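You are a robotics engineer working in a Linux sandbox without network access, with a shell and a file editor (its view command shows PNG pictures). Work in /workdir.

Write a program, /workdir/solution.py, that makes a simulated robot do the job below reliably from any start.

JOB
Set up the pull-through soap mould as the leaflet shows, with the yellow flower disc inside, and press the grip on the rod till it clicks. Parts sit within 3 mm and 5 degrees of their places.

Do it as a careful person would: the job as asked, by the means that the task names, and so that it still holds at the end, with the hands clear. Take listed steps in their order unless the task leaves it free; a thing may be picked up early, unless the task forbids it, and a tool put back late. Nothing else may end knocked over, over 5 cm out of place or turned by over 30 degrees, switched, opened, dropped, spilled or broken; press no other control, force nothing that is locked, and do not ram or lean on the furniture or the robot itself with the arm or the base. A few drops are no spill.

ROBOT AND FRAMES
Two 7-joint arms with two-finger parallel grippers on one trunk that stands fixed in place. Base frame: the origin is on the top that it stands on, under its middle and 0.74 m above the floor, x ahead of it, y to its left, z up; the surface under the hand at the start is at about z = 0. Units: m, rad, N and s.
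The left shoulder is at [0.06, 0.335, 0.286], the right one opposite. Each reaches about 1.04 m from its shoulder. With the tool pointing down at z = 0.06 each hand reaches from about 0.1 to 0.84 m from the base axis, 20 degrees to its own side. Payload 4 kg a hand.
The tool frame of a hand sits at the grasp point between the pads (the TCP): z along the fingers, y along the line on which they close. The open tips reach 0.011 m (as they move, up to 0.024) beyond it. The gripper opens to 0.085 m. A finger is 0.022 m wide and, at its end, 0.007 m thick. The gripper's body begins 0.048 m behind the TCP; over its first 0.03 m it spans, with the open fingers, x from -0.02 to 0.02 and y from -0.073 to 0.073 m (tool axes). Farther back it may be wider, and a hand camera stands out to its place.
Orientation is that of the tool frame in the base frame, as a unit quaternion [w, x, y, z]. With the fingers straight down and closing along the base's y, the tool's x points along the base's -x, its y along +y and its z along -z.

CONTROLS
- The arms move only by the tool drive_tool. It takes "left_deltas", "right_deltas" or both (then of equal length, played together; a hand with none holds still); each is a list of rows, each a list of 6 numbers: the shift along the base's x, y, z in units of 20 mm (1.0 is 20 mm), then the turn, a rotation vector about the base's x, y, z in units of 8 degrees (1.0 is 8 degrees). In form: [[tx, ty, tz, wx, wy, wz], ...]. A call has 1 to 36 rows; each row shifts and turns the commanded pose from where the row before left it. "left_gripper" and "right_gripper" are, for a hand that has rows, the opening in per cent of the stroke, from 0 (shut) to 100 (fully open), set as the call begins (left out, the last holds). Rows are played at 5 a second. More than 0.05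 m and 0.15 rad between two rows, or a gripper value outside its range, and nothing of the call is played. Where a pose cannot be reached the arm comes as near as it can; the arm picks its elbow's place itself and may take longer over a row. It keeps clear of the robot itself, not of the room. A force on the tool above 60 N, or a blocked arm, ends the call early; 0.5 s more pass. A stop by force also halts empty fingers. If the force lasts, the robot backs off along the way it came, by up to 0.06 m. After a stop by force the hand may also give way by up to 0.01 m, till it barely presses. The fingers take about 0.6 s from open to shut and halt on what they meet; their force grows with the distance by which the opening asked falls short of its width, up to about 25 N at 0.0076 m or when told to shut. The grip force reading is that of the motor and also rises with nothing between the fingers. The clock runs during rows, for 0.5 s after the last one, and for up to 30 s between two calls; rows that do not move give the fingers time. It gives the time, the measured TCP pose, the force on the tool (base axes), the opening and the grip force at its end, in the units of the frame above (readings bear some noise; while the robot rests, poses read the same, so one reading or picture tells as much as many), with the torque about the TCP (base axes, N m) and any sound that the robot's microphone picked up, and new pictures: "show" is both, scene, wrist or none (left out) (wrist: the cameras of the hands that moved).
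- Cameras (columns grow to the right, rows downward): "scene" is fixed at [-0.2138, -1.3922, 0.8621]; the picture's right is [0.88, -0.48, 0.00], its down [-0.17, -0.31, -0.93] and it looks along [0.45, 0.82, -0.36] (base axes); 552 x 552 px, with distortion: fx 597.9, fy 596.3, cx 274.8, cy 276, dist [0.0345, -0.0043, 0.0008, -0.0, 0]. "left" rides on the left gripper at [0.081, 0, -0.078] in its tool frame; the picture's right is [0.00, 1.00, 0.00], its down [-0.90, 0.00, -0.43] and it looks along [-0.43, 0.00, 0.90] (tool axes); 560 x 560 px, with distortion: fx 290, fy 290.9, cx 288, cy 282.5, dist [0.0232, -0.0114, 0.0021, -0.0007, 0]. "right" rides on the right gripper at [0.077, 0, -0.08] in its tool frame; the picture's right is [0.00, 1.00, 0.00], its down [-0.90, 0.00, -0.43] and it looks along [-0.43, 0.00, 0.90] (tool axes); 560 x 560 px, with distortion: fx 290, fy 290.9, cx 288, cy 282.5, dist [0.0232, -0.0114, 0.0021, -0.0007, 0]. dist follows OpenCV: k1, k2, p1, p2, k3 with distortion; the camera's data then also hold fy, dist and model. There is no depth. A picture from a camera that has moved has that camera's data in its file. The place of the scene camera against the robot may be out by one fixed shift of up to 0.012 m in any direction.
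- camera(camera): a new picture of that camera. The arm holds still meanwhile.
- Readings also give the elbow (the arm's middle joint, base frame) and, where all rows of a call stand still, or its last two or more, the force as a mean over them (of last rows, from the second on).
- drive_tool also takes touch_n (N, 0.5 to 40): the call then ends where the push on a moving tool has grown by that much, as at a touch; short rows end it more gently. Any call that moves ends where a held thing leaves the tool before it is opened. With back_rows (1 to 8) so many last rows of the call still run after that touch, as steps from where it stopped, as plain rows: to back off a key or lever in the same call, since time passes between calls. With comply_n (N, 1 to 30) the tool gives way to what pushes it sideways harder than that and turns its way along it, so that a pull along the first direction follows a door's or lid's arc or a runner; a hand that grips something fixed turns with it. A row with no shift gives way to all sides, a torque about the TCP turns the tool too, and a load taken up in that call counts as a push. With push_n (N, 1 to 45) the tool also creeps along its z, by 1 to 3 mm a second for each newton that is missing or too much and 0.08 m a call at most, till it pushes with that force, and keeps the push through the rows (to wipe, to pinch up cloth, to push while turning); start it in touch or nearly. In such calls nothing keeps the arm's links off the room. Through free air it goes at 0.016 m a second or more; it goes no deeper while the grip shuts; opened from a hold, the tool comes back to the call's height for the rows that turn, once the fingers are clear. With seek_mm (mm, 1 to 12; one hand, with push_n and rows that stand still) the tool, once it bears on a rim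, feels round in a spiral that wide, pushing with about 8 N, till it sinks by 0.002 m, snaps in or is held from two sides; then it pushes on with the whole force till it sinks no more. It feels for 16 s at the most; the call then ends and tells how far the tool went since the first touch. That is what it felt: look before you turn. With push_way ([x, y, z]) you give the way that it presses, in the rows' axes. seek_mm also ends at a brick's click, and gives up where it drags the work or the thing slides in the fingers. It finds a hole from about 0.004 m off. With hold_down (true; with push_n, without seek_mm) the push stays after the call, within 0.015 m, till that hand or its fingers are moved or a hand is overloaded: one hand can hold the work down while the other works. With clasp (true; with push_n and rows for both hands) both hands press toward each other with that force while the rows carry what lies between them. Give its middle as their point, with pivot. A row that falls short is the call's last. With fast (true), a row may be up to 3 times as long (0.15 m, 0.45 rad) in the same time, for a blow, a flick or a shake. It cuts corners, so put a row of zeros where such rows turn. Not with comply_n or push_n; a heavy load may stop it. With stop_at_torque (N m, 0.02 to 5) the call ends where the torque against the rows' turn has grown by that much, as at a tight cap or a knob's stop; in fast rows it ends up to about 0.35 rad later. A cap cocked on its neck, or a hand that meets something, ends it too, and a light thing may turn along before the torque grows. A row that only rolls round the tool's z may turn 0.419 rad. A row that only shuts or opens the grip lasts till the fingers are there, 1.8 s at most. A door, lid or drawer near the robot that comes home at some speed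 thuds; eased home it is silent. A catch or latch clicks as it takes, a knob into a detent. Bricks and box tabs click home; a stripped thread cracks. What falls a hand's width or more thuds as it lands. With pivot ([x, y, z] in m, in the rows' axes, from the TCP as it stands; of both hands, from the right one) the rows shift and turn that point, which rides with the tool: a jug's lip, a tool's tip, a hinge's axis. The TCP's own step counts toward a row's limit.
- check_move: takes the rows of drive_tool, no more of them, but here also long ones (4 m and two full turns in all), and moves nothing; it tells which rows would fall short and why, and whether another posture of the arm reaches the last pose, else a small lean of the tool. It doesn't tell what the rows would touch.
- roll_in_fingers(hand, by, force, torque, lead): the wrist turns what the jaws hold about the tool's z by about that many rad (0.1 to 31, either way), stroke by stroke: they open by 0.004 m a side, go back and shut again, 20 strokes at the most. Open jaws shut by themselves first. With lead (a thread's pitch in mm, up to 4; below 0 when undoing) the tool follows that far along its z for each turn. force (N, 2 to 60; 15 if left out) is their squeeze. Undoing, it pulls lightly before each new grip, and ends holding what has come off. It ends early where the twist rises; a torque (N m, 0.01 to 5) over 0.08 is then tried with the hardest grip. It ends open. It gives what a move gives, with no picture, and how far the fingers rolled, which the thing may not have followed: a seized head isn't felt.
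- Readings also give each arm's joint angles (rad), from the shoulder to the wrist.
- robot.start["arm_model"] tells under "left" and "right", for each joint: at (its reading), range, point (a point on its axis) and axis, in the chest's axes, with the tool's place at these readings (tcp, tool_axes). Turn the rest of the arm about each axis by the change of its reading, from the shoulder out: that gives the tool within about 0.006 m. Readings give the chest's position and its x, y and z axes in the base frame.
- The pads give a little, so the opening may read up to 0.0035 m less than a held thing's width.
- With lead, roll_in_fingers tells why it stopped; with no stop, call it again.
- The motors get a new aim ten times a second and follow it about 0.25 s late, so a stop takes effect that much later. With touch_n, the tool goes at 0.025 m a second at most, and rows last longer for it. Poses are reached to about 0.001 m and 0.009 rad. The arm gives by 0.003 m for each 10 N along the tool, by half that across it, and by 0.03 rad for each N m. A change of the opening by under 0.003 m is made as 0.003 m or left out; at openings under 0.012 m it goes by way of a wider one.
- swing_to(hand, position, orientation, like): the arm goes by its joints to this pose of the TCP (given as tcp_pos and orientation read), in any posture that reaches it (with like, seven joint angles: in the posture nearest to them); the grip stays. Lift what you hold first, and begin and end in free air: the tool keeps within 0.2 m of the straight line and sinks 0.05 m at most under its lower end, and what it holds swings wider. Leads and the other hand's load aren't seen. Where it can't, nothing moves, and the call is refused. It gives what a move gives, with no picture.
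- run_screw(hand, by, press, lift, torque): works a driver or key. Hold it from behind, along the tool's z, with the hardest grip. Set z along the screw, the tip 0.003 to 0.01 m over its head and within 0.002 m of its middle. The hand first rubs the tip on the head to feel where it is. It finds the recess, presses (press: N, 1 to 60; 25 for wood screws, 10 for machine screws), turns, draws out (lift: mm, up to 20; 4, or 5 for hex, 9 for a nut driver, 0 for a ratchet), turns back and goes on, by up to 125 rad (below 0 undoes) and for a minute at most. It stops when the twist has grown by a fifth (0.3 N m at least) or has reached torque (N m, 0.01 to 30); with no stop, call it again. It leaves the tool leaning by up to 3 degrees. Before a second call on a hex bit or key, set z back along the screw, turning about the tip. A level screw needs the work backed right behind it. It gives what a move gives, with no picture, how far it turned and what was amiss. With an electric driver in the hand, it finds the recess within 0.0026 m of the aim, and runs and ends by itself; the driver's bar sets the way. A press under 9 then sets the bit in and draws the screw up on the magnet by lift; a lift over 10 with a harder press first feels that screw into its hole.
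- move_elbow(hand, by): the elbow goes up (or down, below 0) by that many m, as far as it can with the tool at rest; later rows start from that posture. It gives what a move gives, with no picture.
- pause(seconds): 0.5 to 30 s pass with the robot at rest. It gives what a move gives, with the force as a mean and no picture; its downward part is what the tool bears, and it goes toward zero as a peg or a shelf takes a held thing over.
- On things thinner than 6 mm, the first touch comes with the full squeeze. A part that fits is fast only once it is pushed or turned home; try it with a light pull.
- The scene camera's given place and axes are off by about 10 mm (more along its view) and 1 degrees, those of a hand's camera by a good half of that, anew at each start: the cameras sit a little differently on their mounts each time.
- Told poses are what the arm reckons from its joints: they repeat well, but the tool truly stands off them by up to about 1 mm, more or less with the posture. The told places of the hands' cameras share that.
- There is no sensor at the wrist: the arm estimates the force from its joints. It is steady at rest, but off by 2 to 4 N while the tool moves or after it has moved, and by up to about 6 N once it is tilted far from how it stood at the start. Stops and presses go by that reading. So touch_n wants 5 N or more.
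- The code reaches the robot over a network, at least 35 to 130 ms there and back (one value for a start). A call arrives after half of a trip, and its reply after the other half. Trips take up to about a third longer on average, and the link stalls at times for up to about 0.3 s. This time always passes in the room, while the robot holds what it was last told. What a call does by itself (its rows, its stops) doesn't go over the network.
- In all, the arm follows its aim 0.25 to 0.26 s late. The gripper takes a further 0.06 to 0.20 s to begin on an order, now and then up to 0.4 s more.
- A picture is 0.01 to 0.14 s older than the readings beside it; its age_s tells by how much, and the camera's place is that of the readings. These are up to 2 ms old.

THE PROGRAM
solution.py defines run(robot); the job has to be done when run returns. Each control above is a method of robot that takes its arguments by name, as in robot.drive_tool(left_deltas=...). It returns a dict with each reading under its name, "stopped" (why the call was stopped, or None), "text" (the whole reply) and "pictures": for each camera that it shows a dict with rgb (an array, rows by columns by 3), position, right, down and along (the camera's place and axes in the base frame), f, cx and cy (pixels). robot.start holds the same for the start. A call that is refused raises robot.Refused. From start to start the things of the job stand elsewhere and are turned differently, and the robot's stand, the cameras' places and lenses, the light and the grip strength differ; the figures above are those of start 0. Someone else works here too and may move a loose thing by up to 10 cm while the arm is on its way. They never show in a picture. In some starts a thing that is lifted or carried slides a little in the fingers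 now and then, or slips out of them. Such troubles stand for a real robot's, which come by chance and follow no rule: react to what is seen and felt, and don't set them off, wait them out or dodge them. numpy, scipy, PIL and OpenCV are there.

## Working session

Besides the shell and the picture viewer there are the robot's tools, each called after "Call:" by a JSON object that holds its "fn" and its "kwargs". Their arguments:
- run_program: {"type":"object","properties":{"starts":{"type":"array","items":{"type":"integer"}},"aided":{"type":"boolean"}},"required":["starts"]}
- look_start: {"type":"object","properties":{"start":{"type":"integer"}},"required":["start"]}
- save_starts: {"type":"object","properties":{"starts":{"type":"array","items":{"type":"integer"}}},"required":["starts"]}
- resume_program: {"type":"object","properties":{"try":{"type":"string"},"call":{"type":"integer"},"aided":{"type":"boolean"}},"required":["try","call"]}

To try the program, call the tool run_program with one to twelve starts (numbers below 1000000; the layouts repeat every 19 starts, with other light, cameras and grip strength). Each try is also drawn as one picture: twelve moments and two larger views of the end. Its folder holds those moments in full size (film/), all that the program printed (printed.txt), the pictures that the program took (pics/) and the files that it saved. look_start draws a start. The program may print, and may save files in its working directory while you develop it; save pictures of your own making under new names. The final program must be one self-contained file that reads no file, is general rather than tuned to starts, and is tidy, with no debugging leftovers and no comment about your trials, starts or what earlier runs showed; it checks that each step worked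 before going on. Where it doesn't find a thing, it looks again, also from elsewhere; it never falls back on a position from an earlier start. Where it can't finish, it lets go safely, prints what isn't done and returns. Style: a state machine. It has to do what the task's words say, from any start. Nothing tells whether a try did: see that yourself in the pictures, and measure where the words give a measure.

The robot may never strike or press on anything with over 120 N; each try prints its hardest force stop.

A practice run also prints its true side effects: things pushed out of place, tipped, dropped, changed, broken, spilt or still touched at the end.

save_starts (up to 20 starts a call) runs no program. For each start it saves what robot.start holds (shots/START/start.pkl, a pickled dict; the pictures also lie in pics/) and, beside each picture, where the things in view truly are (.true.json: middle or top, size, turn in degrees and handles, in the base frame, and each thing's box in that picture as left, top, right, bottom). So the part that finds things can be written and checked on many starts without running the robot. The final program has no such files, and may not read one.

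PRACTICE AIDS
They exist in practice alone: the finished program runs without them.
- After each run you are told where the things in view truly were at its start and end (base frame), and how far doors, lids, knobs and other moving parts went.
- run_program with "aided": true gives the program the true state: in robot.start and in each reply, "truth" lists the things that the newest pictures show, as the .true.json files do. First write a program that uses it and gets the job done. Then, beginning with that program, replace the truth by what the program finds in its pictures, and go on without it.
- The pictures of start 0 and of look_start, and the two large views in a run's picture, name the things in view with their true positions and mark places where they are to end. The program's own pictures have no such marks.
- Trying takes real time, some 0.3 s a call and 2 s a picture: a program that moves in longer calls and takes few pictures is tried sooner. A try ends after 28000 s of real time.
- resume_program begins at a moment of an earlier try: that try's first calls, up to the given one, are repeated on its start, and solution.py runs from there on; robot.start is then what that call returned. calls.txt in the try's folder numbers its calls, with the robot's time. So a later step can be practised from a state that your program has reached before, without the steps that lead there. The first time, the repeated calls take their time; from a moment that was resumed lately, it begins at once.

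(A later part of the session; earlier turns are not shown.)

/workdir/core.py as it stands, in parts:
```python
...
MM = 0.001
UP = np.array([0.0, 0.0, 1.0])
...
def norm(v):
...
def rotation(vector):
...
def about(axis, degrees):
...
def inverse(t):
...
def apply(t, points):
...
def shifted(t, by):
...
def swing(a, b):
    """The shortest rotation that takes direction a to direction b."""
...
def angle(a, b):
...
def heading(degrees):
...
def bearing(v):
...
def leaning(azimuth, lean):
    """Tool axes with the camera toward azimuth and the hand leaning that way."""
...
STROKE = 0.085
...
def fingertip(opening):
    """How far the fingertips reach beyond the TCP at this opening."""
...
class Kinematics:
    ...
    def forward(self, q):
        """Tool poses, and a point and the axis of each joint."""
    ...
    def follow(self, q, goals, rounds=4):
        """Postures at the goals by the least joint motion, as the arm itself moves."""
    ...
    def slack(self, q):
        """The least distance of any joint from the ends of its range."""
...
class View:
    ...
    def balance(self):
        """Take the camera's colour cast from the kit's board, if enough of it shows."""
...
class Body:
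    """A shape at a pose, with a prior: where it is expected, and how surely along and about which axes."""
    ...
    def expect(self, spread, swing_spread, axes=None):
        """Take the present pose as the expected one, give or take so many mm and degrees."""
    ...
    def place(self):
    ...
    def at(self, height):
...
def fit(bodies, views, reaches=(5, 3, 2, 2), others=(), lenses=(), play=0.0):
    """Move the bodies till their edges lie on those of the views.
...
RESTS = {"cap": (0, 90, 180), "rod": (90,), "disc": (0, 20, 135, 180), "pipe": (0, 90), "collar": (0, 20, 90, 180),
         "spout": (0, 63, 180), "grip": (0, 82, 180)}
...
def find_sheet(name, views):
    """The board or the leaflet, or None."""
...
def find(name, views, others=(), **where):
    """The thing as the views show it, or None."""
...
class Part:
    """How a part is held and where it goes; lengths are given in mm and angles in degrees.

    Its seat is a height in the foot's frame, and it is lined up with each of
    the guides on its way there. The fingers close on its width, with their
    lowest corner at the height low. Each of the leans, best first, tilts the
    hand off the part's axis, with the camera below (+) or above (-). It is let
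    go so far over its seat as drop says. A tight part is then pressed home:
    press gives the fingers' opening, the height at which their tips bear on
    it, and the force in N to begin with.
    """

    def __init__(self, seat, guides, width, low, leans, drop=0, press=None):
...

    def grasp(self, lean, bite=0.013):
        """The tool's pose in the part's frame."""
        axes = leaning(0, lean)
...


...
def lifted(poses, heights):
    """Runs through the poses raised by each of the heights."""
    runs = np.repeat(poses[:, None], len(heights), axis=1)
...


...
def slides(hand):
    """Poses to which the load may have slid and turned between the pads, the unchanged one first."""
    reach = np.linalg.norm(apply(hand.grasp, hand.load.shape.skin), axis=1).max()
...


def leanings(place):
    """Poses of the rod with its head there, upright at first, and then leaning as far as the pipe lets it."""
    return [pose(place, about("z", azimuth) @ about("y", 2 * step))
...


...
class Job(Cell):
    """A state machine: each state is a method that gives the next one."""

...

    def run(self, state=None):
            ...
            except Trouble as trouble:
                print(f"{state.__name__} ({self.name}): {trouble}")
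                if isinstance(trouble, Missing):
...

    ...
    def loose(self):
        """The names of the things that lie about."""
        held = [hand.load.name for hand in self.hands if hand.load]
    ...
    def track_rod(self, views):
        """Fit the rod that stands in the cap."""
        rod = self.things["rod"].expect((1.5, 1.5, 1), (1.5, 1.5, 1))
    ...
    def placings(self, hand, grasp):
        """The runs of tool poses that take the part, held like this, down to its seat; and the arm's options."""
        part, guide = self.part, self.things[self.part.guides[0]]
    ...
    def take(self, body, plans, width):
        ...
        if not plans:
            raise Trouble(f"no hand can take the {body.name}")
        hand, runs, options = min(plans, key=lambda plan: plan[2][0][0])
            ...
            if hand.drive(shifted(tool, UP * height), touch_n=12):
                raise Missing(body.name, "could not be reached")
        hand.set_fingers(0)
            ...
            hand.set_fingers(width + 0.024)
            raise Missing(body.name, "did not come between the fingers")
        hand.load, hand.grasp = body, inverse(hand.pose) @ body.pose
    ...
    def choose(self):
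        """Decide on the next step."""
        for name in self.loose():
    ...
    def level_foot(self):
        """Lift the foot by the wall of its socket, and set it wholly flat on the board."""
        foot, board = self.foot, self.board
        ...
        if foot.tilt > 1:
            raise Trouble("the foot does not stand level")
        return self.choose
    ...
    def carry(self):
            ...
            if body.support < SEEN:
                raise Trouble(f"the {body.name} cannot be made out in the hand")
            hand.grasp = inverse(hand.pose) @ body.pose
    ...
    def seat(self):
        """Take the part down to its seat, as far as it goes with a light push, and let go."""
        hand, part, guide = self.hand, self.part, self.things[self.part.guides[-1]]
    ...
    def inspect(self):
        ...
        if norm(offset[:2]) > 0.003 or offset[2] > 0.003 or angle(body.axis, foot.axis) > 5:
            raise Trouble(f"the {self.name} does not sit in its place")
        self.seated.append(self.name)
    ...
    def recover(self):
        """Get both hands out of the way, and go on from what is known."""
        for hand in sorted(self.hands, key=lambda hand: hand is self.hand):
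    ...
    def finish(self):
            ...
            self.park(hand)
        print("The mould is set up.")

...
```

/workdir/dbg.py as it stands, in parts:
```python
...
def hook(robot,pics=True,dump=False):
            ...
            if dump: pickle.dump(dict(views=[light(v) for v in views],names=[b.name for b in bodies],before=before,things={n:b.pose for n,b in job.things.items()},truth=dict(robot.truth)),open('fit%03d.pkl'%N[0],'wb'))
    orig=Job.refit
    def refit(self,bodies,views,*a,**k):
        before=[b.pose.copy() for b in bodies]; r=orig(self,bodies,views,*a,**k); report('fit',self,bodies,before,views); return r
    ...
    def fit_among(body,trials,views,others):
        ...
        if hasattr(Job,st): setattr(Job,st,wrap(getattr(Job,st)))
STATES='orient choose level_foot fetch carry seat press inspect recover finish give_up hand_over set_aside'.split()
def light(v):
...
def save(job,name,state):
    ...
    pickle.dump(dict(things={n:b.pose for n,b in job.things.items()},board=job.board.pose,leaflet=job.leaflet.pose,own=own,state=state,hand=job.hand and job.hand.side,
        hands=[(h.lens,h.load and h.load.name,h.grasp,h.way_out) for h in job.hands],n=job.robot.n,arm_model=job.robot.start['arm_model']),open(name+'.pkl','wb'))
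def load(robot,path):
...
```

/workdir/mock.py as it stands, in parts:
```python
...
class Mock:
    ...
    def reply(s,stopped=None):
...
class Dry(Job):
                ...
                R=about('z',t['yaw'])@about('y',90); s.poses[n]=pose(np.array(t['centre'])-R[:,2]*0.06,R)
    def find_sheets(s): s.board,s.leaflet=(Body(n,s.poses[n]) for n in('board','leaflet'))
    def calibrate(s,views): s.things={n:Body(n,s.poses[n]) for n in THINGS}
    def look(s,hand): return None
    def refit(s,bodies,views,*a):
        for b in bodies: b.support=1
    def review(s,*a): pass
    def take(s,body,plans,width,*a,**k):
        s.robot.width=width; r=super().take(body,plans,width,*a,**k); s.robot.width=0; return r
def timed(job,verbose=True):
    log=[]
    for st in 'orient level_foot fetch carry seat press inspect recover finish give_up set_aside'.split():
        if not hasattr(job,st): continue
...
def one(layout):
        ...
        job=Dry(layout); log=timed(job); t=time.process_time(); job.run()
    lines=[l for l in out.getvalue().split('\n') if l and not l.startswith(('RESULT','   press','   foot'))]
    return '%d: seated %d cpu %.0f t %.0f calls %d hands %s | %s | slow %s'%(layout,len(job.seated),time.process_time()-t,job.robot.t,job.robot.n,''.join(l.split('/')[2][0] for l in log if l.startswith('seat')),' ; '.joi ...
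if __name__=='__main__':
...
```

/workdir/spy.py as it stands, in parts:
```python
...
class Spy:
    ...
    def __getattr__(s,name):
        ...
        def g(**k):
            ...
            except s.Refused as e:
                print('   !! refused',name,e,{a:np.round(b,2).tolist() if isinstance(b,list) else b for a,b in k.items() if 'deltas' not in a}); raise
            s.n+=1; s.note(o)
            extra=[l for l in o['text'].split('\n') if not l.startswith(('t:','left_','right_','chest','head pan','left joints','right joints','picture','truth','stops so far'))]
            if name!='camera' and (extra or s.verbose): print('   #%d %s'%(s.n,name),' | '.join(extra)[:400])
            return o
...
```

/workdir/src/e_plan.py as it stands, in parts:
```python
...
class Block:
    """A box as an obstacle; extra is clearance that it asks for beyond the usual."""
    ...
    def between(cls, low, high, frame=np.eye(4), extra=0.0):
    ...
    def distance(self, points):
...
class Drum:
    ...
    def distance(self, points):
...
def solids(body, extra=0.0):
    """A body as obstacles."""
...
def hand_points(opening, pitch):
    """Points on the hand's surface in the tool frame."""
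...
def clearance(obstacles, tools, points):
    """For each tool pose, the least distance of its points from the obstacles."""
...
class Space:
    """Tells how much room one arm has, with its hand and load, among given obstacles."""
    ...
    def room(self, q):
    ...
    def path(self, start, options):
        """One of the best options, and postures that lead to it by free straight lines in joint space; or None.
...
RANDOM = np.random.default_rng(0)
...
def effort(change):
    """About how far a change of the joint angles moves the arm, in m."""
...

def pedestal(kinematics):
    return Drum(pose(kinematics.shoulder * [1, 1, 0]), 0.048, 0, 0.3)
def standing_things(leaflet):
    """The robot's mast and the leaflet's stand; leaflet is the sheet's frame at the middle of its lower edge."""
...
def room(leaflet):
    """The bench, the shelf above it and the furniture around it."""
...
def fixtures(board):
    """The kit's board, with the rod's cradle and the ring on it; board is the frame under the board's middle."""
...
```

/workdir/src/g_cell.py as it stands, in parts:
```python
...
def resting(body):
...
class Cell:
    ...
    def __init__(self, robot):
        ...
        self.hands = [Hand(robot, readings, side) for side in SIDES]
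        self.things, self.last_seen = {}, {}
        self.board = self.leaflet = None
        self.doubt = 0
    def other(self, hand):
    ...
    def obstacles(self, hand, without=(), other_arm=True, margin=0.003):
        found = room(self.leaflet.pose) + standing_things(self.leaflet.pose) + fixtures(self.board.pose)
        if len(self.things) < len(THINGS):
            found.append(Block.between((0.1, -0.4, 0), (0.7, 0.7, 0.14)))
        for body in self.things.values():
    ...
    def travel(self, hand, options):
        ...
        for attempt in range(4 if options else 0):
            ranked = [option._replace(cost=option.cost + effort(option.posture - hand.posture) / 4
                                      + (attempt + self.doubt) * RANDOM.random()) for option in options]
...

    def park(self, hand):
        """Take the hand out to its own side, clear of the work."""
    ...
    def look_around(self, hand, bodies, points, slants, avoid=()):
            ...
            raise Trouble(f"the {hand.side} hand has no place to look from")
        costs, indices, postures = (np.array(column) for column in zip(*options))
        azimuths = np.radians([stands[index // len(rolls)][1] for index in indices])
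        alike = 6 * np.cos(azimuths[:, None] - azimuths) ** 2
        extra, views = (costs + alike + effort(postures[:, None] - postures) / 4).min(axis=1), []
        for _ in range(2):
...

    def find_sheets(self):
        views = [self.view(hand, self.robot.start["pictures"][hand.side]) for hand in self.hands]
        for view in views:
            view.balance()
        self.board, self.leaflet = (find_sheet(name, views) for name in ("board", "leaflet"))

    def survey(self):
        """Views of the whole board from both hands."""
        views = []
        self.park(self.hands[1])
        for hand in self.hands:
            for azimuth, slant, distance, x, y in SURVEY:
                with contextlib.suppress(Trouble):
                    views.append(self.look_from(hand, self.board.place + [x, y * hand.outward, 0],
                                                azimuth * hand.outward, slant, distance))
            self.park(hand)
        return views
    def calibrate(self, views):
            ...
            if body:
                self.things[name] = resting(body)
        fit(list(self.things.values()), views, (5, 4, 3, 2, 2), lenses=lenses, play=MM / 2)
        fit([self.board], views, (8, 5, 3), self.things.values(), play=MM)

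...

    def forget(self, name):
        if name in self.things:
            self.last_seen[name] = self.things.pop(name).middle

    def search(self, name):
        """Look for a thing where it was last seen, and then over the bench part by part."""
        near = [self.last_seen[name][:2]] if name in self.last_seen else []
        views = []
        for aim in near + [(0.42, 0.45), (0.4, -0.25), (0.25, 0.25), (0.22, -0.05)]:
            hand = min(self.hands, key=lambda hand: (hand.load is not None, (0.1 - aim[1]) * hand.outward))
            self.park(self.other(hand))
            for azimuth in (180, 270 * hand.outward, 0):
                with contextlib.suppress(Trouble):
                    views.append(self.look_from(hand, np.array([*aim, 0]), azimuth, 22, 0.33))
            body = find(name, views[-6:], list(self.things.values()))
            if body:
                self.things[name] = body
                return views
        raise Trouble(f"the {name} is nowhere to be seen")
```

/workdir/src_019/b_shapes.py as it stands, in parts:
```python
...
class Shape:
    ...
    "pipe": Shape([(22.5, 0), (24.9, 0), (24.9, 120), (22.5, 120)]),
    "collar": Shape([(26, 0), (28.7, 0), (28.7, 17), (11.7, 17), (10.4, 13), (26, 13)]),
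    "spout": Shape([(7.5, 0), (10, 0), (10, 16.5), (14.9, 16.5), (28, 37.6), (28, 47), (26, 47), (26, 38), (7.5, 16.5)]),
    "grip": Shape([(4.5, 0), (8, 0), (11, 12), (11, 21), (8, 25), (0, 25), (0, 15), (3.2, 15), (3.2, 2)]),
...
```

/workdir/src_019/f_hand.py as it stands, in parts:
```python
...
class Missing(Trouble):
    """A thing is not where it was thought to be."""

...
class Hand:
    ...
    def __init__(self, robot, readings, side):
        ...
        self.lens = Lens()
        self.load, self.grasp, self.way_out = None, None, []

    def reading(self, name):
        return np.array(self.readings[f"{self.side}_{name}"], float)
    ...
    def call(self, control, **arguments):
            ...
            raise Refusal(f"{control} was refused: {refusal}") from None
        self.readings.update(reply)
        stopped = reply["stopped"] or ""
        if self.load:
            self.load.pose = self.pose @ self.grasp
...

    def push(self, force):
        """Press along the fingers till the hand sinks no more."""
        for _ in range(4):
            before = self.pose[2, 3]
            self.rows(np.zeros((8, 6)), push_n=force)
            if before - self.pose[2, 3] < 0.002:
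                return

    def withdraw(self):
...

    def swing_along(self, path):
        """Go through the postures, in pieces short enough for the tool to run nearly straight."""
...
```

```bash
cd /workdir && export OMP_NUM_THREADS=1 OPENBLAS_NUM_THREADS=1; python3 - <<'E'
s=open('src/b_shapes.py').read()
s=s.replace('''"collar": Shape([(26, 0), (28.7, 0), (28.7, 17), (11.7, 17), (10.4, 13), (26, 13)]),
    "spout": Shape([(7.5, 0), (10, 0), (10, 16.5), (14.9, 16.5), (28, 37.6), (28, 47), (26, 47), (26, 38), (7.5, 16.5)]),''',
'''"collar": Shape([(26, 0), (28.7, 0), (28.7, 17), (11.7, 17), (10.4, 12), (26, 12)]),
    "spout": Shape([(7.5, 0), (9.6, 0), (10, 14), (15, 14), (15, 16.5), (13.2, 16.5), (28, 37.6), (28, 47),
                    (26, 47), (26, 38), (7.5, 16.5)]),''')
open('src/b_shapes.py','w').write(s)

s=open('src/f_hand.py').read()
a=s.index('    def swing_along')
s=s[:a]+'''    def swing(self, q, splits=4):
        """Go to this posture by the joints, in halves if the robot will not do it at once."""
        tool = self.kinematics.forward(q[None])[0][0]
        orientation = np.roll(Rotation.from_matrix(tool[:3, :3]).as_quat(), 1)
        try:
            for _ in range(2):
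                if not self.call("swing_to", hand=self.side, position=tool[:3, 3].tolist(),
                                 orientation=orientation.tolist(), like=q.tolist()):
                    return
        except Refusal:
            if not splits:
                raise
            self.swing((self.posture + q) / 2, splits - 1)
            self.swing(q, splits - 1)

    def swing_along(self, path):
        """Go through the postures, in pieces short enough for the tool to run nearly straight."""
        for start, goal in zip(path, path[1:]):
            places = self.kinematics.forward(np.linspace(start, goal, 9))[0][:, :3, 3]
            bow = np.linalg.norm(places - np.linspace(places[0], places[-1], 9), axis=1).max()
            for q in np.linspace(start, goal, int(np.sqrt(bow / 0.045)) + 2)[1:]:
                self.swing(q)
'''
s=s.replace("        self.load, self.grasp, self.way_out = None, None, []\n","        self.load, self.grasp, self.way_out = None, None, []\n        self.clicks = 0\n")
s=s.replace("""        self.readings.update(reply)
""","""        self.readings.update(reply)
        self.clicks += any(line.startswith("heard") and "click" in line for line in reply["text"].splitlines())
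""")
s=s.replace('''    def push(self, force):
        """Press along the fingers till the hand sinks no more."""
        for _ in range(4):
            before = self.pose[2, 3]
            self.rows(np.zeros((8, 6)), push_n=force)
            if before - self.pose[2, 3] < 0.002:
                return
''','''    def push(self, force, floor):
        """Press down along the fingers till the hand sinks no more, or is below the floor."""
        for _ in range(4):
            before = self.pose[2, 3]
            if before < floor:
                return
            self.rows(np.zeros((8, 6)), push_n=force)
            if before - self.pose[2, 3] < 0.002:
                return
''')
open('src/f_hand.py','w').write(s)

s=open('src/e_plan.py').read()
s=s.replace('''def pedestal(kinematics):''','''def columns(options):
    """The options' costs, indices and postures as arrays."""
    return (np.array(column) for column in zip(*options))


def pedestal(kinematics):''')
open('src/e_plan.py','w').write(s)

s=open('src/g_cell.py').read()
s=s.replace("        self.things, self.last_seen = {}, {}\n","        self.things, self.lost, self.last_seen = {}, list(THINGS), {}\n")
s=s.replace("        if len(self.things) < len(THINGS):\n            found.append(Block.between((0.1, -0.4, 0), (0.7, 0.7, 0.14)))",
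"        if self.lost:\n            found.append(Block.between((0.1, -0.4, 0), (0.7, 0.7, np.clip(hand.pose[2, 3] - 0.06, 0, 0.14))))")
s=s.replace("costs, indices, postures = (np.array(column) for column in zip(*options))","costs, indices, postures = columns(options)")
s=s.replace("effort(option.posture - hand.posture) / 4","effort(option.posture - hand.posture) * (1 if hand.load else 0.4)")
s=s.replace("effort(postures[:, None] - postures) / 4","0.4 * effort(postures[:, None] - postures)")
s=s.replace('''    def park(self, hand):''','''    def rise(self, hand):
        """Take the hand straight up from among the things, as far as there is room."""
        hand.withdraw()
        space, q, goal = self.space(hand), hand.posture[None], hand.pose
        least = min(space.room(q)[0] - MM, 0.015)
        while goal[2, 3] < 0.2:
            q, reached = hand.kinematics.follow(q, shifted(goal, 0.02 * UP)[None])
            if not reached[0] or hand.kinematics.slack(q)[0] < 0.08 or space.room(q)[0] < least:
                break
            goal = shifted(goal, 0.02 * UP)
        hand.drive(goal, pace=0.02)

    def park(self, hand):''')
a=s.index('    def find_sheets'); b=s.index('    def survey')
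s=s[:a]+'''    def find_sheets(self):
        """Draw the hands back from the shelf, and find the board and the leaflet; turn the hands till they show."""
        views = [self.view(hand, self.robot.start["pictures"][hand.side]) for hand in self.hands]
        for hand, view in zip(self.hands, views):
            view.balance()
            hand.drive(shifted(hand.pose, [-0.05, 0, 0]), pace=0.02)
        for turn in (40, 40, -120, 0):
            self.board, self.leaflet = (find_sheet(name, views) for name in ("board", "leaflet"))
            if self.board and self.leaflet:
                return True
            for hand in self.hands:
                hand.drive(hand.pose @ pose(axes=about("z", turn)))
                views.append(self.look(hand))
        return False

'''+s[b:]
s=s.replace("""                self.things[name] = resting(body)
""","""                self.things[name] = resting(body)
                self.lost.remove(name)
""")
a=s.index('    def forget')
s=s[:a]+'''    def forget(self, name):
        """Put a thing on the list of those to be looked for."""
        if name in self.things:
            self.last_seen[name] = self.things.pop(name).middle
        if name not in self.lost:
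            self.lost.append(name)

    def look_for(self, name):
        """Look where a thing was last seen, and then over the bench part by part; gives the views."""
        near = [self.last_seen[name][:2]] if name in self.last_seen else []
        views = []
        for aim in near + [(0.42, 0.45), (0.4, -0.25), (0.25, 0.25), (0.22, -0.05), (0.42, 0.1)]:
            hand = min(self.hands, key=lambda hand: (hand.load is not None, (0.1 - aim[1]) * hand.outward))
            self.make_room(hand)
            for azimuth in np.array([180, 270 * hand.outward, 0]) + 35 * self.doubt:
                with contextlib.suppress(Trouble):
                    views.append(self.look_from(hand, np.array([*aim, 0]), azimuth, 22, 0.33))
            body = find(name, views[-6:], list(self.things.values()))
            if body:
                self.things[name] = body
                break
        return views
'''
open('src/g_cell.py','w').write(s)
E
cat > src/h_job.py <<'E'


# ----------------------------------------------------------------------------
# The parts
# ----------------------------------------------------------------------------

class Part:
    """How a part is held and where it goes; lengths are given in mm and angles in degrees.

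    Its seat is a height in the foot's frame, and it is lined up with each of
    the guides on its way there. The fingers can close on each of the holds
    (width, lower end, upper end). For seating they take the first, with their
    lowest corner at the height low, and each of the leans, best first, tilts
    the hand off the part's axis, with the camera below (+) or above (-). It is
    let go so far over its seat as drop says. A tight part is then pressed home:
    press gives the fingers' opening, the height at which their tips bear on
    it, and the force in N to begin with.
    """

    def __init__(self, seat, guides, holds, low, leans, drop=0, press=None):
        self.seat, self.guides, self.leans = seat * MM, guides, leans
        self.holds, self.low, self.drop = np.array(holds) * MM, low * MM, drop * MM
        self.press = press and (press[0] * MM, press[1] * MM, press[2])

    def grasp(self, lean):
        """The tool's pose in the part's frame."""
        axes = leaning(0, lean)
        return pinch(self.holds[0][0], self.low - BITE * axes[2, 2] + 0.011 * abs(axes[2, 0]), lean)


PARTS = {
    "cap": Part(26, ("foot",), [(57, 0, 28)], 16, (0, -15, 15, -30, 30), press=(12, 7, 35)),
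    "rod": Part(30, ("cap",), [(6, 70, 140)], 100, (-58, -65, -72, 58, -80, -90)),
    "disc": Part(34, ("rod",), [(15, 3, 17), (43, 0, 3)], 4.5, (38, 43), drop=22),
    "pipe": Part(34, ("rod", "cap"), [(50, 0, 120)], 80, (-60, 45, 55, -70, -80), press=(41, 120, 28)),
    "collar": Part(142.3, ("rod", "pipe"), [(57, 0, 17)], 2.5, (28, 35, 42), press=(26, 17, 30)),
    "spout": Part(145.3, ("rod", "collar"), [(56, 38, 47), (20, 0, 14)], 31, (0, -15, 15, -30, 30, -45, 45),
                  press=(18, 21, 26)),
    "grip": Part(201, ("rod",), [(22, 12, 21)], 8, (0, -15, 15, -30, 30), press=(0, 25, 30)),
}
TURNS = np.array([pose(axes=about("z", azimuth)) for azimuth in range(0, 360, 15)])
RING = np.array([heading(azimuth) for azimuth in range(0, 360, 60)])
BITE = 0.013        # how far behind their tips the pads close on a part
SPARE = 0.024       # how much wider than a part the fingers open on their way to it
GAP = 0.012         # how far a part stands over a guide while both are looked at
SEEN = 0.27         # the share of a thing's edges that has to be found
PATIENCE = 9        # how many troubles one part may give

Plan = collections.namedtuple("Plan", "hand width runs options")


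def pinch(width, height, lean):
    """The tool pose, in a part's frame, with which the pads close on its axis at this height."""
    axes = leaning(0, lean)
    return pose(height * UP - axes[:, 2] * (fingertip(width) - BITE), axes)


def lifted(poses, heights):
    """Runs through the poses raised by each of the heights."""
    runs = np.repeat(poses[:, None], len(heights), axis=1)
    runs[..., 2, 3] += heights
    return runs


def backed(tools, by):
    return tools @ pose(-UP * by)


def slides(hand):
    """Poses to which the load may have slid and turned between the pads, the unchanged one first."""
    reach = np.linalg.norm(apply(hand.grasp, hand.load.shape.skin), axis=1).max()
    return [hand.pose @ pose((0.008 * x, 0, 0.008 * z), rotation([0, turn * min(0.01 / reach, 0.2), 0])) @ hand.grasp
            for x, z, turn in itertools.product((0, -1, 1), (0, -1, 1), (0, -1, 1))]


def leanings(place):
    """Poses of the rod with its head there, upright at first, and then leaning as far as the pipe lets it."""
    return [pose(place, about("z", azimuth) @ about("y", 2 * step))
            for step in range(5) for azimuth in np.linspace(0, 360, max(5 * step, 1), endpoint=False)]


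# ----------------------------------------------------------------------------
# Taking and placing
# ----------------------------------------------------------------------------

class Bench(Cell):
    """Plans and moves for taking things and putting them somewhere; the stack names the parts in the mould."""

    def __init__(self, robot):
        super().__init__(robot)
        self.stack, self.hand, self.name = [], None, None

    @property
    def part(self):
        return PARTS[self.name]

    @property
    def foot(self):
        return self.things["foot"]

    def refit(self, bodies, views, reaches=(5, 3, 2, 2)):
        fit(bodies, views, reaches, self.things.values(), play=1.5 * MM)

    def confirm(self, body):
        if body.support < SEEN:
            raise Missing(body.name, "is not where it was")

    def track_rod(self, views):
        """Fit the rod that stands in the cap."""
        rod = self.things["rod"].expect((1.5, 1.5, 1), (1.5, 1.5, 1))
        trials = leanings(self.foot.at(PARTS["rod"].seat))
        fit_among(rod, trials if "pipe" in self.stack + [self.name] else trials[:6], views, self.things.values())

    def track_load(self, views):
        """Fit the part in the hand, which may have slid."""
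        hand, body = self.hand, self.hand.load
        body.expect((5, 2, 5), (1, 10, 2), hand.pose[:3, :3])
        fit_among(body, slides(hand), views, self.things.values())

    def placings(self, hand, grasp):
        """The runs of tool poses that take the part, held like this, down to its seat; and the arm's options."""
        part, guide = self.part, self.things[self.part.guides[0]]
        seated = self.foot.pose @ pose(UP * (part.seat + part.drop)) @ TURNS @ grasp
        rise = guide.at(guide.shape.height + 0.025)[2] - self.foot.at(part.seat + part.drop)[2]
        runs = np.concatenate([lifted(seated, np.linspace(rise, 0, 4)), backed(seated, 0.07)[:, None]], axis=1)
        obstacles = self.obstacles(hand, [self.things[self.name]], other_arm=False, margin=MM / 2)
        space = Space(hand.kinematics, obstacles, hand_points(min(part.holds[0][0] + 0.014, STROKE), 0.012))
        crossing = np.maximum(hand.outward * seated[:, 1, 2] + 0.5 * np.hypot(*seated[:, :2, 2].T), 0)
        return runs, space.options(runs, 4 * crossing + 0.4 * (1 - hand.outward * seated[:, 1, 0]))

    def reaching(self, hand, body, tools, width, costs):
        """The plan for coming down to one of these grasps on the body."""
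        points = np.vstack([hand_points(min(width + SPARE, STROKE), 0.012), hand_points(width, 0.012)])
        neighbours = [solid for thing in self.things.values() if thing is not body for solid in solids(thing)]
        costs = costs + 200 * np.maximum(0.02 - clearance(neighbours, tools, points), 0) + 10 * tools[:, 2, 1] ** 2
        rise = 0.07
        if "rod" in self.stack and norm((body.middle - self.foot.place)[:2]) < 0.025:
            rise = max(rise, self.things["rod"].at(0.21)[2] - body.lowest)
        runs = lifted(tools, (rise, 0.03, 0))
        space = Space(hand.kinematics, self.obstacles(hand, [body], other_arm=False, margin=MM / 2), points)
        return Plan(hand, width, runs, space.options(runs, costs))

    def gripping(self, hand, body, tools, hold, costs=0.0):
        """The plan for those of these grasps that, raised off the bench, still have the hold well between the pads."""
        width, low, high = hold
        shut, wide = hand_points(width, 0.012), hand_points(min(width + SPARE, STROKE), 0.012)
        ground = [room(self.leaflet.pose)[0], fixtures(self.board.pose)[0]]
        tools, first = tools.copy(), tools[:, 2, 3]
        for _ in range(2):
            tools[:, 2, 3] += np.maximum(0.002 - clearance(ground, tools, np.vstack([shut, wide])), 0)
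        line = (body.at(np.arange(low + MM / 2, high, MM)[:, None]) - tools[:, None, :3, 3]) @ tools[:, :3, :3]
        held = ((np.abs(line[..., 0]) < 0.009) & (np.abs(line[..., 1]) < 0.003)
                & (line[..., 2] < fingertip(width) - 0.0025))
        good = (held.sum(axis=1) >= min(4, held.shape[1])) & (clearance(solids(body), tools, shut) > -0.002)
        for run in lifted(tools, (0, 0.015, 0.03)).transpose(1, 0, 2, 3):
            good &= clearance(solids(body), run, wide) > MM
        return self.reaching(hand, body, tools[good], width, (costs + 120 * (tools[:, 2, 3] - first))[good])

    def plans_to_seat(self, hand):
        """Plans for grasps with which the part can go on to its seat."""
        part, body = self.part, self.things[self.name]
        ends = [body.pose] + [body.pose @ pose(UP * body.shape.height, about("x", 180))] * (self.name == "pipe")
        for rank, lean in enumerate(part.leans):
            tools = np.vstack([end @ TURNS @ part.grasp(lean) for end in ends])
            plan = self.gripping(hand, body, tools, part.holds[0], 0.5 * rank)
            onward = plan.options and self.placings(hand, part.grasp(lean))[1][:100]
            if onward:
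                costs, _, postures = columns(onward)
                yield plan._replace(options=[
                    option._replace(cost=option.cost + (costs + effort(postures - option.posture)).min())
                    for option in plan.options])

    def plans_to_turn(self, hand):
        """Plans for any grasps, the better the more upright they let the part be put down."""
        body = self.things[self.name]
        leans = np.arange(-170, 180, 20)
        tilts = np.repeat(np.abs(leans - np.clip(leans, *LEANS_AT_BENCH)), len(TURNS))
        for hold in self.part.holds:
            tools = np.vstack([body.pose @ TURNS @ pinch(hold[0], hold[1:].mean(), lean) for lean in leans])
            downward = tools[:, 2, 2] < -0.5
            yield self.gripping(hand, body, tools[downward], hold, tilts[downward] / 10)

    def take(self, body, plans):
        """Close a hand on the body by the best of the plans, looking at it all the way down."""
        plans = [plan for plan in plans if plan.options]
        if not plans:
            raise Trouble(f"no hand can take the {body.name}")
        hand, width, runs, options = min(plans, key=lambda plan: min(columns(plan.options).__next__())
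                                         + self.doubt * RANDOM.random())
        self.hand = hand
        self.make_room(hand)
        hand.set_fingers(width + SPARE)
        start, _, tool = runs[self.travel(hand, options).index]
        rise, hand.way_out = start[2, 3] - tool[2, 3], [hand.pose]
        for height in (0.03, 0.004, 0):
            middle, axis, view = body.middle, body.axis, self.look(hand)
            self.refit([body.expect((5, 5, 0.3), (0.3, 0.3, 3))], [view], (9, 5, 3, 2, 2))
            self.confirm(body)
            tool = pose(body.middle, swing(axis, body.axis)) @ shifted(tool, -middle)
            if hand.drive(shifted(tool, UP * height), touch_n=12):
                if height:
                    raise Missing(body.name, "could not be reached")
                hand.drive(shifted(hand.pose, UP * MM))
        hand.set_fingers(0)
        if abs(hand.opening - width) > 0.004:
            hand.set_fingers(width + SPARE)
            raise Missing(body.name, "did not come between the fingers")
        hand.load, hand.grasp = body, inverse(hand.pose) @ body.pose
        hand.way_out = [shifted(hand.pose, UP * rise)]

    def let_go(self, way_out):
        hand = self.hand
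        hand.load, hand.way_out = None, [way_out]
        hand.set_fingers(hand.opening + 0.015)
        hand.withdraw()
        hand.set_fingers(STROKE)

    def free_spots(self, hand):
        """Places on the board or the bench that lie well away from the board's edge and from all things."""
        spots = np.mgrid[0.22:0.4:0.02, -0.3:0.52:0.02, 0:1].reshape(3, -1).T
        inside = (self.board.shape.plate[1, :2] - np.abs(apply(inverse(self.board.pose), spots)[:, :2])).min(axis=1)
        spots[inside > 0, 2] = BOARD_TOP
        things = fixtures(self.board.pose)[1:] + standing_things(self.leaflet.pose) + [
            solid for body in self.things.values() if body is not hand.load for solid in solids(body)]
        around = np.min([solid.distance(spots + UP * up) for solid in things for up in (0.01, 0.1)], axis=0)
        merit = np.minimum(np.minimum(around, 2 * np.abs(inside)), 0.11) - 0.05 * np.abs(spots[:, 1] - 0.1 - 0.1 * hand.outward)
        chosen = []
        for spot in spots[np.argsort(-merit + 0.01 * self.doubt * RANDOM.random(len(spots)))]:
            if len(chosen) < 4 and all(norm(spot - other) > 0.06 for other in chosen):
                chosen.append(spot)
        return chosen

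    def put_down(self):
        """Set the load on a free spot: a long thing lying, any other as near upright as the hand can turn it."""
        hand, body = self.hand, self.hand.load
        rest = 90 if body.shape.height > 0.1 else 0
        points = hand_points(min(hand.opening + 0.015, STROKE), 0.012)
        tools, costs = [], []
        for (rank, spot), azimuth, lean in itertools.product(
                enumerate(self.free_spots(hand)), range(0, 360, 30), np.linspace(*LEANS_AT_BENCH, 13)):
            tool = pose(axes=leaning(azimuth, lean))
            skin = apply(tool @ hand.grasp, body.shape.skin)
            fall = max(skin[:, 2].min() - apply(tool, points)[:, 2].min() + 0.003, MM)
            tools.append(shifted(tool, spot + UP * fall - [*skin[:, :2].mean(axis=0), skin[:, 2].min()]))
            costs.append(abs(angle((tool @ hand.grasp)[:3, 2], UP) - rest) / 6 + 200 * fall + 0.7 * rank)
        runs = lifted(np.array(tools), (0.07, 0.03, 0))
        self.make_room(hand)
        space = Space(hand.kinematics, self.obstacles(hand, margin=0.01), points)
        start, _, end = runs[self.travel(hand, space.options(runs, np.array(costs))).index]
        hand.way_out = [start]
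        hand.drive(end, touch_n=8)
        self.let_go(start)
        self.forget(body.name)


# ----------------------------------------------------------------------------
# The job
# ----------------------------------------------------------------------------

class Job(Bench):
    """A state machine: each state is a method that gives the next one."""

    def __init__(self, robot):
        super().__init__(robot)
        self.checked, self.presses, self.misses = True, 0, 0

    def run(self, state=None):
        state = state or self.orient
        while state:
            try:
                state = state()
            except Trouble as trouble:
                print(f"{state.__name__} ({self.name}): {trouble}")
                if isinstance(trouble, Missing):
                    self.checked &= trouble.name not in ["foot"] + self.stack
                    if trouble.name not in self.stack:
                        self.forget(trouble.name)
                self.doubt += 1
                state = self.recover if self.doubt <= PATIENCE and self.board and self.leaflet else self.give_up

    def loose(self):
        """The names of the things that lie about."""
        held = [hand.load.name for hand in self.hands if hand.load]
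        return [name for name in THINGS if name not in self.stack + held]

    def orient(self):
        """Find the board, the leaflet and the things."""
        if not self.find_sheets():
            raise Trouble("the kit is nowhere to be seen")
        self.calibrate(self.survey())
        return self.choose

    def choose(self):
        """Decide on the next step."""
        due = next((name for name in PARTS if name not in self.stack), None)
        for name in ("foot", due):
            if name and name not in self.things:
                self.forget(name)
        if self.lost:
            return self.search
        if self.stack and not self.checked:
            return self.inspect
        self.name = due
        if due is None:
            return self.finish
        holding = self.hand and self.hand.load
        if not self.stack and self.foot.tilt > 1:
            return self.set_aside if holding else self.level_foot
        if holding:
            return self.carry if holding.name == due else self.set_aside
        return self.fetch

    def search(self):
        """Look for the first of the lost things."""
        name = self.lost[0]
        views = self.look_for(name)
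        self.lost.remove(name)
        if name not in self.things:
            raise Trouble(f"the {name} is nowhere to be seen")
        self.review(views, [other for other in self.loose() if other != name])
        return self.choose

    def level_foot(self):
        """Lift the foot by the wall of its socket, and set it wholly flat on the board."""
        foot, board = self.foot, self.board
        shifts = np.mgrid[-0.1:0.1:0.005, -0.1:0.1:0.005, 0:1].reshape(3, -1).T
        inside = (board.shape.plate[1, :2] - np.abs(apply(inverse(board.pose), foot.place + shifts)[:, :2])).min(axis=1)
        flat = lined_up(foot, [*foot.place[:2], BOARD_TOP], UP)
        things = fixtures(board.pose)[1:] + [s for body in self.things.values() if body is not foot for s in solids(body)]
        room_left = clearance(things, np.array([shifted(flat, shift) for shift in shifts]), foot.shape.skin)
        cost = np.linalg.norm(shifts, axis=1) + 3 * np.maximum(0.04 - inside, 0) + 2 * np.maximum(0.02 - room_left, 0)
        flat = shifted(flat, shifts[np.argmin(cost + (room_left < 0.004))])
        tools = foot.pose @ TURNS @ pose((0, 0.0352, 0.028 + fingertip(0.014)), leaning(0, 0))
        tools = np.vstack([tools, tools @ pose(axes=about("z", 180))])
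        self.take(foot, [self.reaching(hand, foot, tools, 0.014, 100 * tools[:, 2, 3]) for hand in self.hands])
        hand = self.hand
        for where in (lined_up(foot, [*foot.place[:2], BOARD_TOP + 0.012], UP), shifted(flat, UP * 0.012)):
            hand.drive(hand.bringing(where), pace=0.005)
        hand.drive(hand.bringing(flat), pace=0.003)
        self.let_go(backed(hand.pose, 0.07))
        views = self.look_around(hand, [foot], apply(foot.pose, foot.shape.skin[::7]), (30, 45))
        self.refit([foot.expect((8, 8, 2), (2, 2, 8))], views, (12, 8, 5, 3, 2, 2))
        self.confirm(foot)
        if foot.tilt > 1:
            raise Trouble("the foot does not stand level")
        return self.choose

    def fetch(self):
        """Take the next part and lift it, in order to seat it if it lies so that it can be."""
        body = self.things[self.name]
        plans = [plan for hand in self.hands for plan in self.plans_to_seat(hand)]
        self.take(body, plans or [plan for hand in self.hands for plan in self.plans_to_turn(hand)])
        hand = self.hand
        if self.name == "pipe" and inverse(hand.grasp)[2, 3] < body.shape.height / 2:
            hand.grasp = hand.grasp @ pose(UP * body.shape.height, about("x", 180))
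        hand.withdraw()
        return self.carry if plans else self.set_aside

    def set_aside(self):
        """Put the load down, to be taken anew."""
        self.put_down()
        self.doubt += 1
        return self.recover if self.doubt <= PATIENCE else self.give_up

    def carry(self):
        """Bring the part over the mould."""
        hand = self.hand
        runs, options = self.placings(hand, inverse(hand.grasp))
        if not options:
            return self.set_aside
        self.make_room(hand)
        run = runs[self.travel(hand, options).index]
        postures = [hand.posture[None]]
        for tool in run:
            postures.append(hand.kinematics.follow(postures[-1], tool[None])[0])
        hand.way_out, self.swept = [hand.pose], hand.bulk(np.vstack(postures[2:]))
        return self.aim

    def aim(self):
        """Line the part up with one guide after the other, as the other hand sees them."""
        hand, body, axis = self.hand, self.hand.load, self.foot.axis
        for guide in (self.things[name] for name in self.part.guides):
            top = guide.shape.height
            if guide.name != self.part.guides[0]:
                hand.lower(guide, [top + GAP], axis)
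            points = np.vstack([apply(thing.pose, RING * min(thing.shape.radius, 0.02) + UP * height)
                                for thing, height in ((body, 0), (body, 0.015), (guide, top), (guide, top - 0.015))])
            views = self.look_around(self.other(hand), [body, guide], points, (55, 70), self.swept)
            self.track_load(views + [self.look(hand)])
            if guide.name == "rod":
                self.track_rod(views)
            else:
                self.refit([guide.expect((3, 3, 1), (0.3, 0.3, 3))], views, (7, 5, 3))
            self.refit([body, guide], views, (2, 2))
            self.confirm(guide)
            if body.support < SEEN:
                raise Trouble(f"the {body.name} cannot be made out in the hand")
            hand.grasp = inverse(hand.pose) @ body.pose
            hand.lower(guide, top + np.array([0.01, 0.007, 0.004, 0.001]), guide.axis if self.name == "disc" else axis)
        return self.seat

    def seat(self):
        """Take the part down to its seat, as far as it goes with a light push, and let go."""
        hand, part, foot = self.hand, self.part, self.foot
        body, guide = hand.load, self.things[part.guides[-1]]
        end = part.seat + part.drop - foot.axis @ (guide.place - foot.place)
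        hand.lower(guide, np.arange(guide.shape.height - 0.004, end + 0.02, -0.04) if part.drop else [], guide.axis)
        goal = shifted(hand.pose, guide.at(end - (0.004 if part.press else 0.001)) - body.place)
        touched = hand.drive(goal, pace=0.004, touch_n=12 if part.press else 8)
        height = foot.axis @ (body.place - foot.place)
        print("   touch", touched, "proud", round(1000 * (height - part.seat), 1), hand.reading("force"))
        self.stack.append(self.name)
        self.checked, self.presses, self.misses = False, 0, 0
        body.pose = lined_up(body, guide.at(end) + foot.axis * (max(height - part.drop - part.seat, 0) - part.drop), foot.axis)
        self.let_go(backed(hand.pose, 0.07))
        return self.press if part.press else self.inspect

    def press(self):
        """Press the top part home with the fingertips, harder each time."""
        hand, part, body, foot = self.hand, self.part, self.things[self.name], self.foot
        opening, height, force = part.press
        proud = max(foot.axis @ (body.place - foot.place) - part.seat, 0)
        home = pose(body.at(height) - foot.axis * proud, foot.pose[:3, :3]) @ pose(UP * fingertip(opening), leaning(0, 0))
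        runs = lifted(home @ TURNS, (0.09, 0.045, proud + 0.005))
        self.make_room(hand)
        hand.set_fingers(opening)
        obstacles = self.obstacles(hand, [foot] + [self.things[name] for name in self.stack])
        space = Space(hand.kinematics, obstacles, hand.points(pitch=0.012))
        run = runs[self.travel(hand, space.options(runs)).index]
        hand.way_out = [hand.pose]
        if not hand.drive(shifted(run[-1], UP * 0.005), touch_n=12):
            hand.drive(run[-1])
        for newtons in (12, min(force + 8 * self.presses, 45)):
            hand.push(newtons, home[2, 3] - 0.008)
            print("   press", newtons, np.round(1000 * (hand.pose - home)[:3, 3], 1), hand.reading("force"), hand.opening, hand.clicks)
        self.presses += 1
        hand.withdraw()
        hand.set_fingers(STROKE)
        return self.inspect

    def inspect(self):
        """Measure where the top part sits in the foot's frame."""
        self.name = self.stack[-1]
        part, body, foot = self.part, self.things[self.name], self.foot
        hand = self.other(self.hand) if self.hand.load else self.hand
        for name in self.stack:
            self.things[name].pose = lined_up(self.things[name], foot.at(PARTS[name].seat), foot.axis)
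        shown = [self.things[name] for name in dict.fromkeys(["foot", self.name] + self.stack[1:2])]
        points = np.vstack([apply(thing.pose, thing.shape.skin[::7]) for thing in shown])
        self.make_room(hand)
        views = self.look_around(hand, shown, points, (35, 45) if self.name == "disc" else (50, 65))
        self.refit([foot.expect((3, 3, 1), (0.3, 0.3, 3))], views, (7, 5, 3, 2))
        self.confirm(foot)
        for name in self.stack:
            self.things[name].pose = lined_up(self.things[name], foot.at(PARTS[name].seat), foot.axis)
        if "rod" in self.stack[:-1]:
            self.track_rod(views)
        trials = [shifted(body.pose, foot.axis * proud) for proud in np.arange(0, 0.025, 0.004)]
        fit_among(body.expect((2, 2, 4), (1, 1, 3)), trials, views, self.things.values())
        self.refit(shown, views, (2, 2))
        offset = apply(inverse(foot.pose), body.place) - UP * part.seat
        print("RESULT", self.name, np.round(offset * 1000, 1), round(angle(body.axis, foot.axis), 1))
        if body.support < SEEN:
            self.misses += 1
            if self.misses > 1:
                self.misses = 0
                self.forget(self.stack.pop())
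            raise Trouble(f"the {self.name} is not to be seen in the mould")
        if offset[2] > 0.002 and part.press and self.presses < 3 and hand is self.hand:
            return self.press
        if norm(offset[:2]) > 0.003 or offset[2] > 0.003 or angle(body.axis, foot.axis) > 5:
            self.misses += 1
            if self.misses > 1:
                self.misses, self.checked = 0, True
                self.stack.pop()
            raise Trouble(f"the {self.name} does not sit in its place")
        self.checked, self.doubt = True, 0
        self.review(views, self.loose())
        return self.choose

    def recover(self):
        """Get both hands out of the way, and go on from what is known."""
        for hand in sorted(self.hands, key=lambda hand: hand is self.hand):
            if not hand.way_out or hand is self.hand:
                self.rise(hand)
        self.make_room(self.hand or self.hands[0])
        for hand in self.hands:
            if not hand.load:
                hand.set_fingers(STROKE)
        return self.choose

    def finish(self):
        self.make_room(self.hand)
        self.park(self.hand)
        print("The mould is set up.")

    def give_up(self):
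        """Put down what is held, clear the hands away, and tell what is not done."""
        if self.hand and self.hand.load:
            with contextlib.suppress(Trouble):
                self.hand.withdraw()
                self.put_down()
        for hand in self.hands if self.board and self.leaflet else ():
            with contextlib.suppress(Trouble):
                self.park(hand)
        done = self.stack if self.checked else self.stack[:-1]
        print("Not done: the " + ", ".join(name for name in PARTS if name not in done) + ".")


def run(robot):
    Job(robot).run()
E
python3 - <<'E'
s=open('/workdir/src/h_job.py').read()
s=s.replace("PATIENCE = 9 ","LEANS_AT_BENCH = (-55, 42)\nPATIENCE = 9 ")
open('/workdir/src/h_job.py','w').write(s)
s=open('/workdir/mock.py').read()
s=s.replace("def find_sheets(s): s.board,s.leaflet=(Body(n,s.poses[n]) for n in('board','leaflet'))","""def find_sheets(s):
        s.board,s.leaflet=(Body(n,s.poses[n]) for n in('board','leaflet'))
        for h in s.hands: h.drive(shifted(h.pose,[-0.05,0,0]),pace=0.02)
        return True""")
s=s.replace("s.things={n:Body(n,s.poses[n]) for n in THINGS}","s.things={n:Body(n,s.poses[n]) for n in THINGS}; s.lost=[]")
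a=s.index("    def take(s"); b=s.index("def timed")
s=s[:a]+'''    def take(s,body,plans):
        for h in s.hands:
            def sf(o,h=h):
                if o>0: s.robot.width=o-SPARE
                Hand.set_fingers(h,o)
            h.set_fingers=sf
        try: return super().take(body,plans)
        finally:
            s.robot.width=0
            for h in s.hands: del h.set_fingers
    def forget(s,name):
        if name in s.things: s.poses[name]=s.things[name].pose
        super().forget(name)
    def look_for(s,name):
        b=Body(name,s.poses[name]); t=b.tilt; rests=RESTS[name]
        rest={'disc':0 if t<80 else 135 if t<160 else 180,'collar':0 if t<78 else 90 if t<110 else 180,'cap':0 if t<60 else 90 if t<115 else 180,'spout':0 if t<12 else 63 if t<130 else 180,'grip':0 if t<30 else 82 if t<140 else 180}.get(name,90)
        s.things[name]=s.lay(name,b.middle,bearing(b.axis),rest); print('   settled',name,round(t),'->',rest,b.middle); return []
    def lay(s,name,xy,yaw,tilt):
        b=Body(name,pose(axes=about('z',yaw)@about('y',tilt)))
        inside=(s.board.shape.plate[1,:2]-np.abs(apply(inverse(s.board.pose),np.r_[xy[:2],0])[:2])).min()
        b.pose=shifted(b.pose,np.r_[xy[:2]-b.middle[:2],BOARD_TOP*(inside>0)-b.lowest]); return b
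'''+s[b:]
s=s.replace("len(job.seated)","len(job.stack)").replace("'   press','   foot'","'   press','   touch'").replace("'orient level_foot fetch carry seat","'orient level_foot fetch carry aim seat")
open('/workdir/mock.py','w').write(s)
s=open('/workdir/dbg.py').read()
s=s.replace("STATES='orient choose level_foot fetch carry seat press inspect recover finish give_up hand_over set_aside'","STATES='orient search level_foot fetch carry aim seat press inspect recover finish give_up set_aside'")
s=s.replace("n=job.robot.n,","n=job.robot.n,readings={k:v for k,v in job.hands[0].readings.items() if k not in('pictures','truth')},")
s=s.replace("    orig=Job.refit\n","    orig=Job.refit\n")
open('/workdir/dbg.py','w').write(s)
s=open('/workdir/spy.py').read()
s=s.replace("print('   !! refused',name,e,{a:np.round(b,2).tolist() if isinstance(b,list) else b for a,b in k.items() if 'deltas' not in a})","print('   !! refused',name,e,np.round(k.get('position',0),2))")
s=s.replace("            if name!='camera' and","            if 'heard' in o['text']: extra.append(str([(a,o[a]) for a in o if 'hear' in a or 'sound' in a]))\n            if name!='camera' and")
open('/workdir/spy.py','w').write(s)
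E
python3 build.py; time python3 mock.py 4 7 17 3
```

```text
4: seated 7 cpu 43 t 537 calls 294 hands rrrrrlr |    settled spout 15 -> 63 [0.32  0.46  0.026] ; The mould is set up. | slow []
7: seated 7 cpu 42 t 519 calls 275 hands rrrrrlr | The mould is set up. | slow []
17: seated 7 cpu 32 t 499 calls 269 hands rrrlrrr | The mould is set up. | slow []
3: seated 7 cpu 35 t 513 calls 274 hands rrrlrlr | The mould is set up. | slow []
real	1m42.722s
user	2m27.816s
sys	0m5.344s
```

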